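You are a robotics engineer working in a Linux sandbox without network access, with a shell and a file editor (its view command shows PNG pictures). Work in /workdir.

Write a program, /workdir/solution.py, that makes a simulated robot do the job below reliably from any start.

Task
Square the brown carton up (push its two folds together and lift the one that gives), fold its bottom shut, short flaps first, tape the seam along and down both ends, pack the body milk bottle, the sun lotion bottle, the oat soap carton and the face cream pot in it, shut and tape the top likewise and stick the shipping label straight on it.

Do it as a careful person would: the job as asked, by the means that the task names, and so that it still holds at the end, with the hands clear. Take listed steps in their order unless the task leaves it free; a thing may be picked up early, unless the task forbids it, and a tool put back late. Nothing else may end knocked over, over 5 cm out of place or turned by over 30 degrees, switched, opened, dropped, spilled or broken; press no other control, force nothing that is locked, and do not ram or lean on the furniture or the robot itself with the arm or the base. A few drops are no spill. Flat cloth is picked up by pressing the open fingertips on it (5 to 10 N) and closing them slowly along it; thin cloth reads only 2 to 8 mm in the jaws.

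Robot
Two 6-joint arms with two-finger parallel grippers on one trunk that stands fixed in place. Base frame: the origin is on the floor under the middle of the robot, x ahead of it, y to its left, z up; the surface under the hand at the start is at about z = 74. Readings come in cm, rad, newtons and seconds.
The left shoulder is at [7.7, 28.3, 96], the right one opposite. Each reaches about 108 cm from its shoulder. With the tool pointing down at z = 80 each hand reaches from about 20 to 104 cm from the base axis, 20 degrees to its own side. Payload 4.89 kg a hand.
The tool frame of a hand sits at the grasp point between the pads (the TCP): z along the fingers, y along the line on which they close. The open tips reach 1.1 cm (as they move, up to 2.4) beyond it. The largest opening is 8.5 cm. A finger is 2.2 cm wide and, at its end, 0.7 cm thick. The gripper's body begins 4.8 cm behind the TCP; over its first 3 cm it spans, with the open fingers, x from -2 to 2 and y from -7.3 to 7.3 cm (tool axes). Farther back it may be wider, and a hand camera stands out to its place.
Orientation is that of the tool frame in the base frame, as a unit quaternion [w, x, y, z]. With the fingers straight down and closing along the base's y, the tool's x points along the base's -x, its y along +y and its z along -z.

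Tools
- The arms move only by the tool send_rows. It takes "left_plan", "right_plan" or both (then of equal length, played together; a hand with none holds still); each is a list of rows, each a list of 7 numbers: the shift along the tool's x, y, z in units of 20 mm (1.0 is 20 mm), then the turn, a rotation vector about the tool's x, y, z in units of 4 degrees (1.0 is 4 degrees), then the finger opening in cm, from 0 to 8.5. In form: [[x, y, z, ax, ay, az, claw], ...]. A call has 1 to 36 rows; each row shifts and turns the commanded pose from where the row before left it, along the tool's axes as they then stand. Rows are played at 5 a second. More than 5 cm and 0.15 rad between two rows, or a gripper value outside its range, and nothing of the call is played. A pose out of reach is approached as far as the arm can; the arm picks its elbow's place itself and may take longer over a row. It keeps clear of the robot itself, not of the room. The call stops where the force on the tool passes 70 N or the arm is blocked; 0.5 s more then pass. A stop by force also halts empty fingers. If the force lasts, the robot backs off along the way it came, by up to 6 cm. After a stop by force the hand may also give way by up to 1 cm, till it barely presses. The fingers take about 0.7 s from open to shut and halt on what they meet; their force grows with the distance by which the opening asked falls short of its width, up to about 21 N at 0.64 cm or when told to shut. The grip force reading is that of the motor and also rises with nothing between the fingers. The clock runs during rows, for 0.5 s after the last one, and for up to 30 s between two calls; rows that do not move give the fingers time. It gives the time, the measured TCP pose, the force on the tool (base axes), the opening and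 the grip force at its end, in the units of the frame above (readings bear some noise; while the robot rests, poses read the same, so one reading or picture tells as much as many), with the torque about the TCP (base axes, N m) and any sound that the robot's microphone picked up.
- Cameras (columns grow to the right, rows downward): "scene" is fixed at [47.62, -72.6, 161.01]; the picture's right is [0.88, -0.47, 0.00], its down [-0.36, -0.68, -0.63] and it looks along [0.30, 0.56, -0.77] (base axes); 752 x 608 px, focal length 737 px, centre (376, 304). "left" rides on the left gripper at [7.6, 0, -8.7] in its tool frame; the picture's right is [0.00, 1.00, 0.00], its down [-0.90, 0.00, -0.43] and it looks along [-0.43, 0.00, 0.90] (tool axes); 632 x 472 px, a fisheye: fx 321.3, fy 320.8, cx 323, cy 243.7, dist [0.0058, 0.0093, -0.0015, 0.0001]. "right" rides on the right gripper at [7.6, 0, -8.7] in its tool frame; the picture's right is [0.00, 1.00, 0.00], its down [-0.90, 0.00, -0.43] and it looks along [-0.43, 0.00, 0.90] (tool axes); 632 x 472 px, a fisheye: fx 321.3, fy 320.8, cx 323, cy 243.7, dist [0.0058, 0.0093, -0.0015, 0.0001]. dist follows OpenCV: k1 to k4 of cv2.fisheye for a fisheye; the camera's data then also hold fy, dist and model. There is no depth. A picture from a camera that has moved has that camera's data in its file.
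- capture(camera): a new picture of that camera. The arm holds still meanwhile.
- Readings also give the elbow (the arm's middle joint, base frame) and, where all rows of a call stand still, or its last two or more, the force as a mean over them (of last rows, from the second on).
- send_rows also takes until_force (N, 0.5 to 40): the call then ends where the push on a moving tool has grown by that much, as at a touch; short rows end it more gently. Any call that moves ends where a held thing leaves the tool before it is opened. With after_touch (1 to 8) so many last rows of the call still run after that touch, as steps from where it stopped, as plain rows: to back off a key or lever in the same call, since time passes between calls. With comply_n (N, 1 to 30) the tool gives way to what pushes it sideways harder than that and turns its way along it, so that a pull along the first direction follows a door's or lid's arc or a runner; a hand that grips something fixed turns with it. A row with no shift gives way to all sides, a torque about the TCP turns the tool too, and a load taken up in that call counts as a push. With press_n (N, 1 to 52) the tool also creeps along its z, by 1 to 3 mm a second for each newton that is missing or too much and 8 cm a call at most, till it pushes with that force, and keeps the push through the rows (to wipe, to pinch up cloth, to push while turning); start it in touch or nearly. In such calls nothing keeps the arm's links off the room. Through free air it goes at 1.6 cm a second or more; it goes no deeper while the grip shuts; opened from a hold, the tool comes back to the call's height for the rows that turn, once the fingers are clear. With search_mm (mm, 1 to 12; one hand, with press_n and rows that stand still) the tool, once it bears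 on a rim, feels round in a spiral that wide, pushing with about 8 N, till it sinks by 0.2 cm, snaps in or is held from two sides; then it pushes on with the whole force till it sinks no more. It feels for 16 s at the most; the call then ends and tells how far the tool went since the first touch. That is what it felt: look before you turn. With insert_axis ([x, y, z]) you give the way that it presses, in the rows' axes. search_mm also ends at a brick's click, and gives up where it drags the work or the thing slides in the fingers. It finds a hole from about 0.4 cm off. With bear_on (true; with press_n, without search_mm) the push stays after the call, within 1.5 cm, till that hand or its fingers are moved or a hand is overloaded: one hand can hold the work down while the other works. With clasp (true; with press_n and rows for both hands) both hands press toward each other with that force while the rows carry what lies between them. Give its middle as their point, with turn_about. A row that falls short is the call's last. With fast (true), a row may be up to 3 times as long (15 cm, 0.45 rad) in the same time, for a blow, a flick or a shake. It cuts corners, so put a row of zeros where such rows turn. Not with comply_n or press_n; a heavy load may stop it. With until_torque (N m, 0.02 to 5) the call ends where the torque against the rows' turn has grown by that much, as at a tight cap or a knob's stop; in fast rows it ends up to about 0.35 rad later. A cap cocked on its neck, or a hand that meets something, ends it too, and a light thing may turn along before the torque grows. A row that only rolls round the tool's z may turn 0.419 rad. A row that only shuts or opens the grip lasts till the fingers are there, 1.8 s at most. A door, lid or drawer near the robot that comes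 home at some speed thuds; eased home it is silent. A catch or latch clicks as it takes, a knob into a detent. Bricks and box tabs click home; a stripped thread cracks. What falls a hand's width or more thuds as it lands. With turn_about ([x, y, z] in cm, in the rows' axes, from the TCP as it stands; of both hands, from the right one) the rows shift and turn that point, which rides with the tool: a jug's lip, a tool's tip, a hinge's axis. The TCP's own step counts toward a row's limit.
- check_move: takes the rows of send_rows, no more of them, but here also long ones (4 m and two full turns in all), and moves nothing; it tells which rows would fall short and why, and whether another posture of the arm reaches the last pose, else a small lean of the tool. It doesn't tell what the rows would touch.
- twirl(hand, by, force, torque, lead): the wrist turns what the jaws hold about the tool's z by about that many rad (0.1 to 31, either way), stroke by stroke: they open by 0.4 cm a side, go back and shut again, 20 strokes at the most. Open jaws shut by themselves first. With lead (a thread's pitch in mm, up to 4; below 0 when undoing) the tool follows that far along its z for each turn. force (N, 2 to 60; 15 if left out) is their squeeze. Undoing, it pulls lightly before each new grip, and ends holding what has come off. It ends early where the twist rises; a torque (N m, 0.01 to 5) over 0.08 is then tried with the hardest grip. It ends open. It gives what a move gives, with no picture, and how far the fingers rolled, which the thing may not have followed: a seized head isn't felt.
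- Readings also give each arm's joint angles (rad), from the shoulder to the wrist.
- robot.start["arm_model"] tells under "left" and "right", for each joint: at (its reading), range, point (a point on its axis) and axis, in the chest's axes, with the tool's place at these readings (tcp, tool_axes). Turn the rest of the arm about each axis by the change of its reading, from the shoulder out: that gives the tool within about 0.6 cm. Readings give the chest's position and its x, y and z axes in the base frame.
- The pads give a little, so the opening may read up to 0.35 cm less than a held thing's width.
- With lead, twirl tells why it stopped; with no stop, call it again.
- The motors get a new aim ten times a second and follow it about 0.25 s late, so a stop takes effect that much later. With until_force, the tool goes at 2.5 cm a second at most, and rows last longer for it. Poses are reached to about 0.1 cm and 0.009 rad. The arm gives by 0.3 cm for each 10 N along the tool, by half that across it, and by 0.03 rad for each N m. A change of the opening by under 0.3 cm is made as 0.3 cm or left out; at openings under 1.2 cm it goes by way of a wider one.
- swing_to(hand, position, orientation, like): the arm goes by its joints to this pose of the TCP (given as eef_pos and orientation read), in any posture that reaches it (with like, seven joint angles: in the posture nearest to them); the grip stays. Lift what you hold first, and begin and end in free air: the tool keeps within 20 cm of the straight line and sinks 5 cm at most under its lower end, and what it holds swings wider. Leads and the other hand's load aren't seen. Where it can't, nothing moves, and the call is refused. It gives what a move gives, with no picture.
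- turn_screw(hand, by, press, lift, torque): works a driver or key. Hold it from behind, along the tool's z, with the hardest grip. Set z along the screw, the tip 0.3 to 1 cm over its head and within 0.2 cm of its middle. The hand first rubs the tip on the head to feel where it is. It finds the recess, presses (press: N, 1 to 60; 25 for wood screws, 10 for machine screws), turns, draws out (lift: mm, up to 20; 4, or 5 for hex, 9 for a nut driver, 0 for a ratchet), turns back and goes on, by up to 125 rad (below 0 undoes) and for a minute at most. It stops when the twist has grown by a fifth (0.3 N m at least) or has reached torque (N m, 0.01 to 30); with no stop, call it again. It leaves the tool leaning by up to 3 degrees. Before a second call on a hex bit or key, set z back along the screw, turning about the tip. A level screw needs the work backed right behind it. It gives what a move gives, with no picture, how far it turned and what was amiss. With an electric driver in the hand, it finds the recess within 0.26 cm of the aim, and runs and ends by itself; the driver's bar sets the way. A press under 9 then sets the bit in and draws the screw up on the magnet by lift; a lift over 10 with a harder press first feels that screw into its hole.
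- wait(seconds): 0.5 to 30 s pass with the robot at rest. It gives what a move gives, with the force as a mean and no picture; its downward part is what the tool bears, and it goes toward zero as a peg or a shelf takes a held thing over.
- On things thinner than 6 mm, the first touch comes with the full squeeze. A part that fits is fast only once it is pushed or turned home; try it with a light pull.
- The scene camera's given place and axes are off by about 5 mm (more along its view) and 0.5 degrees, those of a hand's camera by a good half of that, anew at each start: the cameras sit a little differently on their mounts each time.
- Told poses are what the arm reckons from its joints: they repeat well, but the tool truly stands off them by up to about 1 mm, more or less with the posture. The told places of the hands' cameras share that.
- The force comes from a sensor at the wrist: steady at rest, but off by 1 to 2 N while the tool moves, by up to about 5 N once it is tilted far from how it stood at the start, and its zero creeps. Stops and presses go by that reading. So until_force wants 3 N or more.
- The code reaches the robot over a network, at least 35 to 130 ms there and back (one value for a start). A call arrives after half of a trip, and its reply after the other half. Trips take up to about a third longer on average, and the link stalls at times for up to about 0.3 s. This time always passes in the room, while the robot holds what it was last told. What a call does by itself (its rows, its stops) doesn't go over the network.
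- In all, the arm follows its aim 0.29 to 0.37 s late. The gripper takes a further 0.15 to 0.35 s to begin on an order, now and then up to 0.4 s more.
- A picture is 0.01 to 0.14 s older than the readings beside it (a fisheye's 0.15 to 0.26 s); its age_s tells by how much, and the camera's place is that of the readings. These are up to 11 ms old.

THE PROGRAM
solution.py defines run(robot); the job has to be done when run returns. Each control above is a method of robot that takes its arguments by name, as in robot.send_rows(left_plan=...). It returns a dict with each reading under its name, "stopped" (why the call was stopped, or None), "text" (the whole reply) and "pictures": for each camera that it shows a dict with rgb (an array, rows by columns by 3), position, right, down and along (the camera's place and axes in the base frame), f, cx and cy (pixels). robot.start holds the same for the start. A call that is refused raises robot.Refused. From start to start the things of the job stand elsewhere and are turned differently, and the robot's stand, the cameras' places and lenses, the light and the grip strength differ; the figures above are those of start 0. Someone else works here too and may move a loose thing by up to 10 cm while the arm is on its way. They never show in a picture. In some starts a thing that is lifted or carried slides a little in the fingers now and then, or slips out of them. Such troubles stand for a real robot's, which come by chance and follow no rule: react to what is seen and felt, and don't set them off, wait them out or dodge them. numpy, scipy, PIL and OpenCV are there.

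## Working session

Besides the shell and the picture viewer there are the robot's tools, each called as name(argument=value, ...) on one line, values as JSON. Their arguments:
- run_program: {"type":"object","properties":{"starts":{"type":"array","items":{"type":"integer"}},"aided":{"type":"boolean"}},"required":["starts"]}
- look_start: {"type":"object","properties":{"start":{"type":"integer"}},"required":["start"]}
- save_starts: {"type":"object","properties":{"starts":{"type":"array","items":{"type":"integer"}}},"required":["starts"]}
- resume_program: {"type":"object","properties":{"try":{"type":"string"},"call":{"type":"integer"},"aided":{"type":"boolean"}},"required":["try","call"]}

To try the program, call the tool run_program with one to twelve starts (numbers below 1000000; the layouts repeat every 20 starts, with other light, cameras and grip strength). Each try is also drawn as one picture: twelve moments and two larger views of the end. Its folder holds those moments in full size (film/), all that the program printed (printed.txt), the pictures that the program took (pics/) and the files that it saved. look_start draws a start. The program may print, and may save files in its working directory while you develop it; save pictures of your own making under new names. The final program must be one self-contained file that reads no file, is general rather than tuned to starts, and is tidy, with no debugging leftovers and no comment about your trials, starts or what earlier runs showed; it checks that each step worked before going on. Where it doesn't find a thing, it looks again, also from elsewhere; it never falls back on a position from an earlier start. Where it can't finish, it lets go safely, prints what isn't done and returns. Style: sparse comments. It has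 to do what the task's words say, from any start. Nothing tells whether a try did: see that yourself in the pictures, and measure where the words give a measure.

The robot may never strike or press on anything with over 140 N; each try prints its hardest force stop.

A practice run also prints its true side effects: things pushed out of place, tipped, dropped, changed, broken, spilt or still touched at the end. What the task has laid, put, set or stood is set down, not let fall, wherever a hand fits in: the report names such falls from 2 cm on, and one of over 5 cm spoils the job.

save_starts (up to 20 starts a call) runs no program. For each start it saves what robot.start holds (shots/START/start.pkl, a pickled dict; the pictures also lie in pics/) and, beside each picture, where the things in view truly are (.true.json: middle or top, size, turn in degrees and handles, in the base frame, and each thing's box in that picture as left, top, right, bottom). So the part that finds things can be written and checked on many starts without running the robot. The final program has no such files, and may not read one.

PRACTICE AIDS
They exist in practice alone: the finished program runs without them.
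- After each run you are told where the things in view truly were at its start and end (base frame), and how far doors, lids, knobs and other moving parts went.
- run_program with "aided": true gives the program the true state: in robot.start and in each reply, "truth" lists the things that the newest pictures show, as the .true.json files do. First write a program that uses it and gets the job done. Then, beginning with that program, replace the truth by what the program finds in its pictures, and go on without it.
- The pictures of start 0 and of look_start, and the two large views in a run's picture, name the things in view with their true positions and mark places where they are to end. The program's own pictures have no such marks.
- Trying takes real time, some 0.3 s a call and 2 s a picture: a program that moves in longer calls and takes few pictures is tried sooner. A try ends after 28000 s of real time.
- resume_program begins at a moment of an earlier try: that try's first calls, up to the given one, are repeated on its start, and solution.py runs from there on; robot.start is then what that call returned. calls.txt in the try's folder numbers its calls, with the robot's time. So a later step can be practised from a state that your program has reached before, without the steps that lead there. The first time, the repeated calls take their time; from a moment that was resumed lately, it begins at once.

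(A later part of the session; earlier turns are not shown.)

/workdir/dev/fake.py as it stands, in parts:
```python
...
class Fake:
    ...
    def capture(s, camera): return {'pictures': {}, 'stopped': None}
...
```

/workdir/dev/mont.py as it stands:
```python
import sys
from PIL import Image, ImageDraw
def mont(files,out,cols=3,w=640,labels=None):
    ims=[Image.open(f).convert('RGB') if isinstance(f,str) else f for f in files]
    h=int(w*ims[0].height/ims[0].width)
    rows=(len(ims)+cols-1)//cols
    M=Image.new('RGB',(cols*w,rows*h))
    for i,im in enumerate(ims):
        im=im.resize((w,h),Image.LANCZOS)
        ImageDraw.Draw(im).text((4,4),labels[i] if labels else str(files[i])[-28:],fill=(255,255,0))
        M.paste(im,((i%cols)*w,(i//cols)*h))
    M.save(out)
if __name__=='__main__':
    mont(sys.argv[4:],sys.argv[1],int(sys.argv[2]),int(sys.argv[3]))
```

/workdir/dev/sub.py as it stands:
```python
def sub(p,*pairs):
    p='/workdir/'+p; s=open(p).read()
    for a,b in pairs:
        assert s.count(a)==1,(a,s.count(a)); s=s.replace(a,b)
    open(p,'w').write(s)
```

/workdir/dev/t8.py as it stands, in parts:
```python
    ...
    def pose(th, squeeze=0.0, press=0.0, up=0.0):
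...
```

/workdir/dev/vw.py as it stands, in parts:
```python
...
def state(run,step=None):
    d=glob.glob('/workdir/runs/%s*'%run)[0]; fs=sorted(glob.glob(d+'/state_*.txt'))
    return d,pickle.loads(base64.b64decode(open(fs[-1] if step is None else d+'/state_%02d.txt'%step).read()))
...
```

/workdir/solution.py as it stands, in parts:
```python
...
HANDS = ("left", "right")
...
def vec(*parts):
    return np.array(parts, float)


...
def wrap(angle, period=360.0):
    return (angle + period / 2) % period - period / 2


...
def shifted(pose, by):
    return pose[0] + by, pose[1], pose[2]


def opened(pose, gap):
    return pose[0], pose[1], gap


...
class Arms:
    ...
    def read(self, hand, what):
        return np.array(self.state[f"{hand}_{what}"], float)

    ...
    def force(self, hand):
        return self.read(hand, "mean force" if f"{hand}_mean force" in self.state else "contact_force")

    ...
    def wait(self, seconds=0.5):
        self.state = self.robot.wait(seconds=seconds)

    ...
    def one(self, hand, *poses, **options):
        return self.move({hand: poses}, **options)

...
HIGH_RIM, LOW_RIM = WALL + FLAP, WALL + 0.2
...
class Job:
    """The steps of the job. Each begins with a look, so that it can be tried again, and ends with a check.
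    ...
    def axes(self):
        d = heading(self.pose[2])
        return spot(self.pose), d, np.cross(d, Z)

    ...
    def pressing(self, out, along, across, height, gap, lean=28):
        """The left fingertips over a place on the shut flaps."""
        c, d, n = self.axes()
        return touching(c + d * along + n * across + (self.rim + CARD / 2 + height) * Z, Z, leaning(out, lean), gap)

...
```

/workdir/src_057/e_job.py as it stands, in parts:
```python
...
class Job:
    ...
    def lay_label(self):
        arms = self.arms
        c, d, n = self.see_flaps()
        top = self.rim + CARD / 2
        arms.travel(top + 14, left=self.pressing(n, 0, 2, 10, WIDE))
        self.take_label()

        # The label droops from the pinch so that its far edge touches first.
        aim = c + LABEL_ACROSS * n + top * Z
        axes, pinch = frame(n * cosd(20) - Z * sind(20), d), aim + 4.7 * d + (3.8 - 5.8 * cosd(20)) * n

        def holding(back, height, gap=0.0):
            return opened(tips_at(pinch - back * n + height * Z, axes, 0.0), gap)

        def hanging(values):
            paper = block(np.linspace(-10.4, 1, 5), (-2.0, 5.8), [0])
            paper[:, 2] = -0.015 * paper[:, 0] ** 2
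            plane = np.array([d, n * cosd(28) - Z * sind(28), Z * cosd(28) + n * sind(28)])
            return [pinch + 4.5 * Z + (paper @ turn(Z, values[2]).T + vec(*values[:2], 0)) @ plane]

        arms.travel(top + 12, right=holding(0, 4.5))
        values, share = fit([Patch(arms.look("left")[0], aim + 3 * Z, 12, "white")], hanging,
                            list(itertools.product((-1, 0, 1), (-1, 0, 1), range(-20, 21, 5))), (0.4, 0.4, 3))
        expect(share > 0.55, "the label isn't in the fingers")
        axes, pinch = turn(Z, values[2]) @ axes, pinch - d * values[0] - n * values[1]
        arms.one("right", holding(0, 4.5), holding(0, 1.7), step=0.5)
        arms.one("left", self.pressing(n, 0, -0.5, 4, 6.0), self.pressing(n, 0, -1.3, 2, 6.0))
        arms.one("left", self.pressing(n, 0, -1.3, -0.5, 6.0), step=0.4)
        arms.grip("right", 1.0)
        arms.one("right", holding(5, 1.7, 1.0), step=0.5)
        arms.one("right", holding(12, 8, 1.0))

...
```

```bash
cd /workdir && cat > dev/lab_head.py <<'EOF'

import sys
np.set_printoptions(precision=2, suppress=True, linewidth=200)
def boot(robot, pose):
    robot.start = dict(robot.wait(seconds=0.5), pictures={h: robot.capture(camera=h)['pictures'][h] for h in HANDS})
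    job = Job(robot); job.pose = vec(*pose); job.rim = LOW_RIM; job.flaps = np.full(4, 90.0)
    return job
def snap(job, tag, cams=('scene', 'left')):
    A = job.arms; c, d, n = job.axes(); A.wait()
    for cam in cams: r = A.robot.capture(camera=cam)
    T = {t['name']: t for t in r.get('truth') or []}; t = T.get('shipping label'); s = ''
    if t: w = np.array(t['centre']) - c; s = 'label d%.2f n%.2f z%.2f yaw %.1f tilt %.0f' % (w @ d, w @ n, w[2] - 10.5, wrap(t['yaw'] - 90 - job.pose[2]), t['tilt'])
    fl = ' '.join('%.1f' % T[k]['now'] for k in ('brown carton back top flap', 'brown carton front top flap') if k in T)
    print(tag, s, 'flaps', fl, *['%s F%s g%.2f' % (h[0], A.force(h), A.read(h, 'finger_gap')) for h in HANDS])
EOF
cat > dev/lab1.py <<'EOF'
def run(robot):
    job = boot(robot, (59.9, -0.15, 159.3)); A = job.arms; c, d, n = job.axes()
    A.aim['right'] = opened(A.aim['right'], 1.0); A.aim['left'] = opened(A.aim['left'], 6.0)
    snap(job, 'opened', ('scene', 'right', 'left'))
    for k in range(3):
        A.one('right', shifted(A.aim['right'], -5 / 3 * n), step=0.5); print(A.state['stopped']); snap(job, 'back %d' % k)
    A.one('right', shifted(A.aim['right'], -7 * n + 6.3 * Z)); print(A.state['stopped']); snap(job, 'away')
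EOF
cat src/*.py dev/lab_head.py dev/lab1.py > solution.py
```

```text
(no output)
```

resume_program(try="060_start246", call=390, aided=true)

```text
start 246: the program ran to its end; ended at 825 s after 24 calls; force stops 0; side effects: ship label is still touched; carton back top is still touched; picture: runs/061_start246/film.png
truly, at the start (base frame, cm): brown carton middle [65.6, 1.6, 74.2], turned -116.0 degrees; body milk bottle middle [67.1, 38.4, 75.7], turned -2.0 degrees; brown carton inside top [61.6, 3.6, 81.8], turned -116.0 degrees; sun lotion bottle middle [75.5, 38.1, 75.7], turned -2.0 degrees; oat soap carton middle [66.7, 24.3, 75.9], turned -2.0 degrees; face cream pot middle [75.1, 24.1, 76.4], turned -2.0 degrees; shipping label middle [62.3, -50.9, 81.5], turned -83.0 degrees; brown carton back wall middle [58.9, -11.8, 75.1], turned to 178.0 degrees (shut 90.0, open 0.0); brown carton back bottom flap middle [51.0, -7.9, 75.1], turned to 0.0 degrees (shut 90.0, open 0.0); yellow kit tray middle [71.1, 31.7, 74.9], turned -2.0 degrees; brown carton back top flap middle [66.9, -15.8, 75.1], turned to 0.0 degrees (shut 90.0, open 0.0); brown carton front bottom flap middle [57.6, 5.5, 74.2], turned to 0.0 degrees (shut 90.0, open 0.0); brown carton left wall middle [67.1, 4.8, 74.8], turned to 2.0 degrees (shut 90.0, open 0.0); brown carton left bottom flap middle [59.5, 8.5, 74.8], turned to 0.0 degrees (shut 90.0, open 0.0); brown carton front top flap middle [73.5, -2.3, 74.2], turned to 0.0 degrees (shut 90.0, open 0.0); brown carton left top flap middle [74.7, 1.0, 74.8], turned to 0.0 degrees (shut 90.0, open 0.0)
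truly, at the end (base frame, cm): brown carton middle [57.3, -7.5, 79.2], turned 159.0 degrees; shipping label middle [58.7, -3.3, 84.8], turned -107.0 degrees; brown carton front top flap middle [58.7, -3.9, 84.3], turned to 90.4 degrees (shut 90.0, open 0.0); brown carton back top flap middle [60.8, 3.5, 84.3], turned to 89.7 degrees (shut 90.0, open 0.0); brown carton left top flap middle [66.6, -3.0, 83.8], turned to 91.9 degrees (shut 90.0, open 0.0); brown carton right top flap middle [52.9, 2.5, 83.9], turned to 90.5 degrees (shut 90.0, open 0.0); brown carton back wall middle [62.1, 7.1, 79.2], turned to 92.6 degrees (shut 90.0, open 0.0); brown carton front bottom flap middle [58.7, -3.9, 74.2], turned to 90.0 degrees (shut 90.0, open 0.0); brown carton back bottom flap middle [60.8, 3.5, 74.2], turned to 90.0 degrees (shut 90.0, open 0.0); brown carton left wall middle [70.2, -4.1, 79.2], turned to 87.4 degrees (shut 90.0, open 0.0); brown carton right wall middle [49.3, 3.7, 79.2], turned to 87.4 degrees (shut 90.0, open 0.0); red tape gun middle [67.3, -32.7, 76.9], turned 15.0 degrees; yellow kit tray middle [71.1, 31.7, 74.9], turned -2.0 degrees; label feeder middle [64.8, -50.6, 77.7], turned -83.0 degrees
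truly, parts that move: brown carton back wall turns from 90 (shut) to 0 (open) degrees: 178 at the start, 45 to 178 on the way, 92.6 at the end; brown carton back bottom flap turns from 90 (shut) to 0 (open) degrees: 0 at the start, 0 to 90.4 on the way, 90 at the end; brown carton back top flap turns from 90 (shut) to 0 (open) degrees: 0 at the start, -104.4 to 90.3 on the way, 89.7 at the end; brown carton front bottom flap turns from 90 (shut) to 0 (open) degrees: 0 at the start, 0 to 90.3 on the way, 90 at the end; brown carton left wall turns from 90 (shut) to 0 (open) degrees: 2 at the start, 2 to 135 on the way, 87.4 at the end; brown carton left bottom flap turns from 90 (shut) to 0 (open) degrees: 0 at the start, -0.3 to 148.3 on the way, 89.7 at the end; brown carton front top flap turns from 90 (shut) to 0 (open) degrees: 0 at the start, -106.5 to 90.5 on the way, 90.4 at the end; brown carton left top flap turns from 90 (shut) to 0 (open) degrees: 0 at the start, 0 to 146.6 on the way, 91.9 at the end
opened label d-0.47 n-2.66 z0.70 yaw 0.7 tilt 20 flaps 89.4 90.4 l F[-1.8  -1.46 14.25] g6.21 r F[0.23 1.12 2.09] g0.99
None
back 0 label d-0.50 n-2.75 z0.50 yaw -0.3 tilt 17 flaps 89.5 90.4 l F[-1.19 -0.83 14.51] g5.73 r F[-0.19  1.04  2.19] g0.99
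None
back 1 label d-0.39 n-3.01 z0.50 yaw 0.7 tilt 15 flaps 89.6 90.4 l F[-0.97 -0.86 13.25] g6.24 r F[0.09 1.56 1.67] g0.99
None
back 2 label d-0.24 n-3.17 z0.40 yaw 2.7 tilt 16 flaps 89.6 90.4 l F[-1.9   1.02 10.01] g5.52 r F[-0.05  1.34  2.44] g0.99
None
away label d0.01 n-3.37 z0.30 yaw 3.7 tilt 17 flaps 89.7 90.4 l F[-0.77  0.2   9.55] g6.12 r F[-0.17  1.6   1.87] g0.99
```

```bash
cd /workdir && ls runs/061_start246/pics | grep png | tr '\n' ' ' | tail -c 400; python3 - <<'EOF'
import cv2,glob,numpy as np
fs=sorted(glob.glob('/workdir/runs/061_start246/pics/*.png'))
L=[f for f in fs if 'left' in f][-5:]; R=[f for f in fs if 'right' in f][-1:]
ims=[cv2.resize(cv2.imread(f)[130:430,110:530],None,fx=1.3,fy=1.3) for f in R+L]
cv2.imwrite('/workdir/view/m.png',np.vstack([np.hstack(ims[:3]),np.hstack(ims[3:])]))
EOF
```

```text
443_left.png 444_right.png 446_scene.png 447_right.png 448_left.png 451_scene.png 452_left.png 455_scene.png 456_left.png 460_scene.png 461_left.png 464_scene.png 465_left.png 
```

View /workdir/view/m.png

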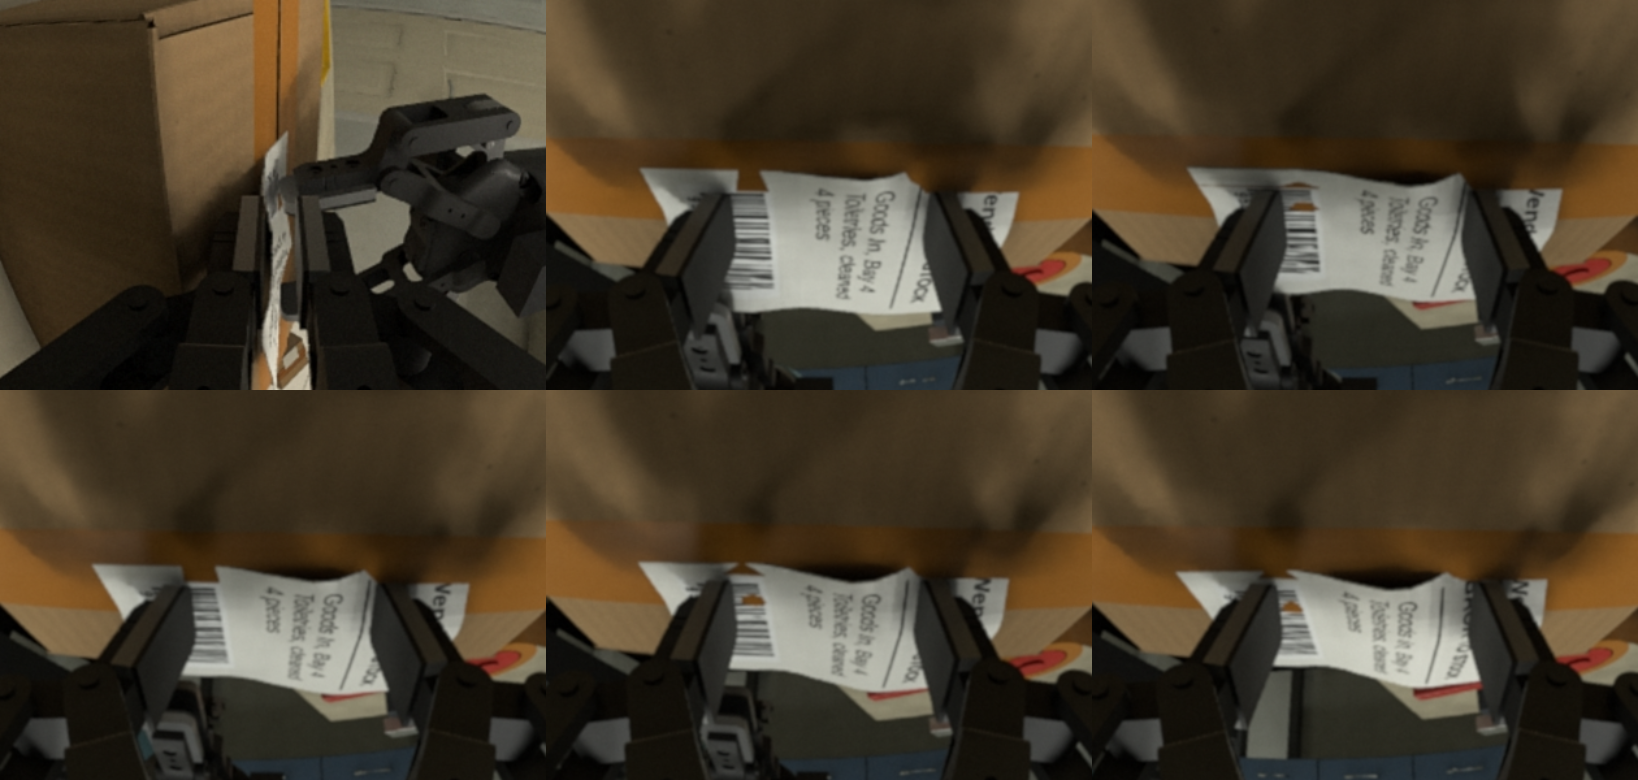

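```bash
cd /workdir && cat > dev/lab2.py <<'EOF'
def run(robot):
    job = boot(robot, (59.9, -0.15, 159.3)); A = job.arms; c, d, n = job.axes()
    A.aim['right'] = opened(A.aim['right'], 0.0)
    snap(job, 'lowered', ('scene', 'right', 'left'))
    A.one("left", job.pressing(n, 0, -0.5, 4, 6.0), job.pressing(n, 0, -1.3, 2, 6.0)); snap(job, 'over')
    for h in (1.0, 0.4, 0.0, -0.5):
        A.one("left", job.pressing(n, 0, -1.3, h, 6.0), step=0.4); snap(job, 'tack %.1f' % h)
EOF
cat src/*.py dev/lab_head.py dev/lab2.py > solution.py; python3 - <<'EOF'
import cv2,glob,numpy as np
a=cv2.imread('/workdir/runs/058_start230/pics/190_right.png')[290:472,250:500]
b=cv2.imread('/workdir/runs/056_start216/pics/255_right.png')[200:472,200:520]
cv2.imwrite('/workdir/view/m2.png',np.hstack([cv2.resize(x,(900,720),interpolation=cv2.INTER_CUBIC)[::-1,::-1] for x in (a,b)]))
EOF
```

```text
(no output)
```

resume_program(try="060_start246", call=387, aided=true)

```text
start 246: the program ran to its end; ended at 819 s after 27 calls; force stops 0; side effects: ship label is still touched; picture: runs/062_start246/film.png
truly, at the start (base frame, cm): brown carton middle [65.6, 1.6, 74.2], turned -116.0 degrees; body milk bottle middle [67.1, 38.4, 75.7], turned -2.0 degrees; brown carton inside top [61.6, 3.6, 81.8], turned -116.0 degrees; sun lotion bottle middle [75.5, 38.1, 75.7], turned -2.0 degrees; oat soap carton middle [66.7, 24.3, 75.9], turned -2.0 degrees; face cream pot middle [75.1, 24.1, 76.4], turned -2.0 degrees; shipping label middle [62.3, -50.9, 81.5], turned -83.0 degrees; brown carton back wall middle [58.9, -11.8, 75.1], turned to 178.0 degrees (shut 90.0, open 0.0); brown carton back bottom flap middle [51.0, -7.9, 75.1], turned to 0.0 degrees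 (shut 90.0, open 0.0); yellow kit tray middle [71.1, 31.7, 74.9], turned -2.0 degrees; brown carton back top flap middle [66.9, -15.8, 75.1], turned to 0.0 degrees (shut 90.0, open 0.0); brown carton front bottom flap middle [57.6, 5.5, 74.2], turned to 0.0 degrees (shut 90.0, open 0.0); brown carton left wall middle [67.1, 4.8, 74.8], turned to 2.0 degrees (shut 90.0, open 0.0); brown carton left bottom flap middle [59.5, 8.5, 74.8], turned to 0.0 degrees (shut 90.0, open 0.0); brown carton front top flap middle [73.5, -2.3, 74.2], turned to 0.0 degrees (shut 90.0, open 0.0); brown carton left top flap middle [74.7, 1.0, 74.8], turned to 0.0 degrees (shut 90.0, open 0.0)
truly, at the end (base frame, cm): brown carton middle [57.8, -6.7, 79.2], turned 159.0 degrees; shipping label middle [59.5, -2.7, 85.8], turned -112.0 degrees; brown carton front top flap middle [59.2, -3.1, 84.3], turned to 90.2 degrees (shut 90.0, open 0.0); brown carton back top flap middle [61.3, 4.3, 84.3], turned to 90.2 degrees (shut 90.0, open 0.0); brown carton left top flap middle [67.1, -2.2, 83.9], turned to 89.9 degrees (shut 90.0, open 0.0); brown carton right top flap middle [53.4, 3.4, 83.9], turned to 90.2 degrees (shut 90.0, open 0.0); brown carton back wall middle [62.7, 7.9, 79.2], turned to 92.5 degrees (shut 90.0, open 0.0); brown carton right wall middle [49.8, 4.6, 79.2], turned to 87.5 degrees (shut 90.0, open 0.0); brown carton back bottom flap middle [61.3, 4.3, 74.2], turned to 90.0 degrees (shut 90.0, open 0.0); brown carton left wall middle [70.7, -3.4, 79.2], turned to 87.5 degrees (shut 90.0, open 0.0); red tape gun middle [67.3, -32.7, 76.9], turned 15.0 degrees; yellow kit tray middle [71.1, 31.7, 74.9], turned -2.0 degrees
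truly, parts that move: brown carton back wall turns from 90 (shut) to 0 (open) degrees: 178 at the start, 45 to 178 on the way, 92.5 at the end; brown carton back bottom flap turns from 90 (shut) to 0 (open) degrees: 0 at the start, 0 to 90.4 on the way, 90 at the end; brown carton back top flap turns from 90 (shut) to 0 (open) degrees: 0 at the start, -104.4 to 90.3 on the way, 90.2 at the end; brown carton front bottom flap turns from 90 (shut) to 0 (open) degrees: 0 at the start, 0 to 90.3 on the way, 90 at the end; brown carton left wall turns from 90 (shut) to 0 (open) degrees: 2 at the start, 2 to 135 on the way, 87.5 at the end; brown carton left bottom flap turns from 90 (shut) to 0 (open) degrees: 0 at the start, -0.3 to 148.3 on the way, 89.7 at the end; brown carton front top flap turns from 90 (shut) to 0 (open) degrees: 0 at the start, -106.5 to 90.3 on the way, 90.2 at the end; brown carton left top flap turns from 90 (shut) to 0 (open) degrees: 0 at the start, 0 to 146.6 on the way, 89.9 at the end
lowered label d-0.23 n-2.32 z1.20 yaw 1.7 tilt 16 flaps 90.2 90.2 l F[-1.08 -0.46  0.9 ] g8.52 r F[0.6  1.03 2.29] g0.03
over label d-0.27 n-2.41 z1.00 yaw 0.7 tilt 12 flaps 90.2 90.2 l F[-0.64 -0.35  0.96] g6.00 r F[0.3  1.4  2.54] g0.03
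tack 1.0 label d-0.30 n-2.50 z1.00 yaw 0.7 tilt 5 flaps 90.2 90.2 l F[-0.23  0.05  4.24] g6.03 r F[-2.08  0.44  1.94] g0.03
tack 0.4 label d-0.56 n-2.62 z1.10 yaw -1.3 tilt 18 flaps 90.2 90.2 l F[-0.92 -0.26  1.36] g6.00 r F[-0.12  0.42  2.35] g0.03
tack 0.0 label d-0.53 n-2.53 z1.30 yaw -1.3 tilt 32 flaps 90.1 90.2 l F[-0.94 -0.99  3.34] g6.03 r F[0.46 2.4  1.42] g0.03
tack -0.5 label d-0.53 n-2.53 z1.30 yaw -1.3 tilt 33 flaps 90.2 90.2 l F[-2.41 -0.92 12.5 ] g6.09 r F[0.98 1.87 1.77] g0.03
```

View /workdir/view/m2.png

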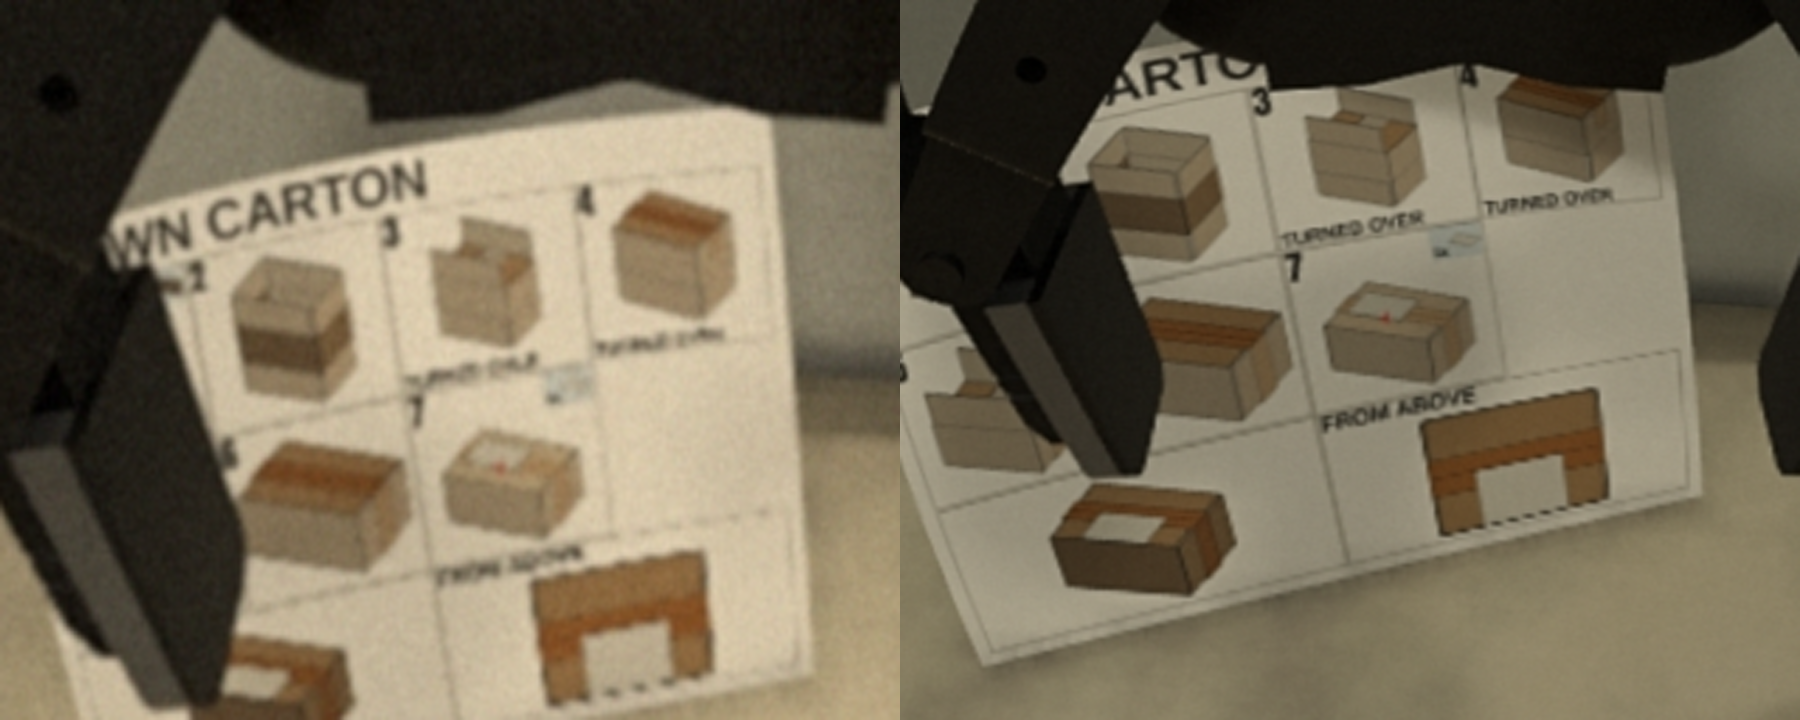

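```bash
cd /workdir && python3 - <<'EOF'
import cv2,glob,numpy as np
fs=sorted(glob.glob('/workdir/runs/062_start246/pics/*.png'))
L=[f for f in fs if 'left' in f][-7:]; R=[f for f in fs if 'right' in f][-1:]
ims=[cv2.resize(cv2.imread(f)[b:b+240,160:480],None,fx=1.7,fy=1.7,interpolation=cv2.INTER_CUBIC) for f,b in zip(R+L[:5],(200,110,110,180,180,180))]
cv2.imwrite('/workdir/view/m.png',np.vstack([np.hstack(ims[:3]),np.hstack(ims[3:])]))
EOF
```

```text
(no output)
```

View /workdir/view/m.png

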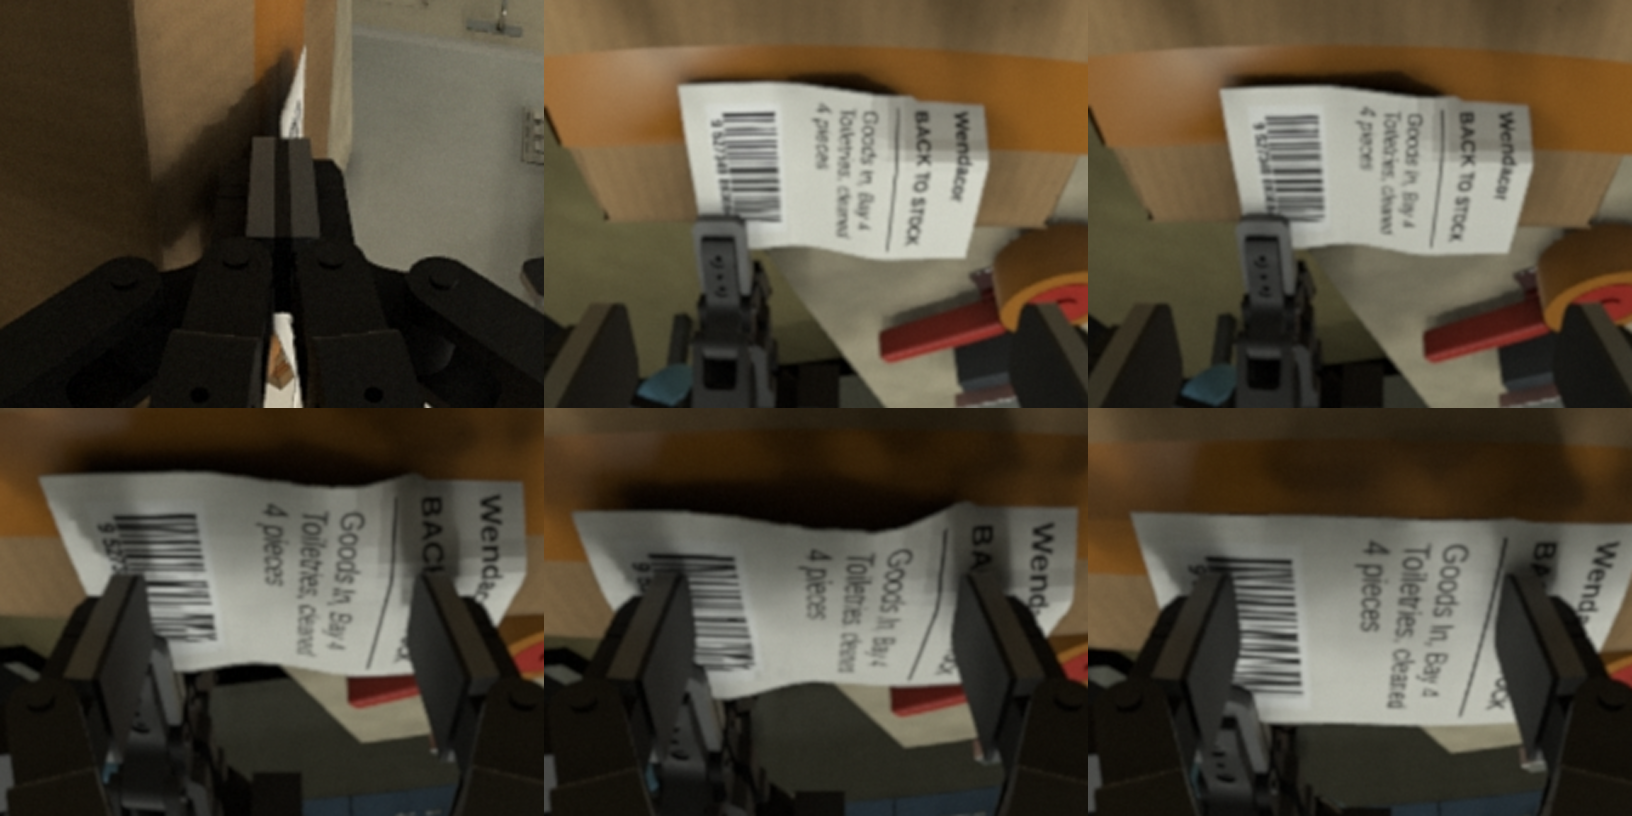

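```bash
cd /workdir && python3 - <<'EOF'
exec(open('dev/sub.py').read())
sub('src/e_job.py',
("        # The label droops from the pinch so that its far edge touches first.\n",
 "        # The label droops from the pinch. Its far edge comes down beyond the seam, in which it could catch.\n"),
("return [pinch + 4.5 * Z + (paper","return [pinch + 1.5 * n + 4.5 * Z + (paper"),
("right=holding(0, 4.5))","right=holding(-1.5, 4.5))"),
('arms.one("right", holding(0, 4.5), holding(0, 1.7), step=0.5)','arms.one("right", holding(-1.5, 4.5), holding(0, 1.7), step=0.5)'))
EOF
grep -n capture runs/060_start246/calls.txt | tail -10 | head -4
p=runs/060_start244/pics; python3 dev/mont.py view/m.png 4 450 $p/384_left.png $p/422_left.png $p/423_right.png $p/458_left.png $p/502_left.png $p/503_right.png $p/510_left.png $p/511_right.png
```

```text
371:371 772.1 s capture
374:374 777.1 s capture
375:375 777.2 s capture
379:379 784.2 s capture
```

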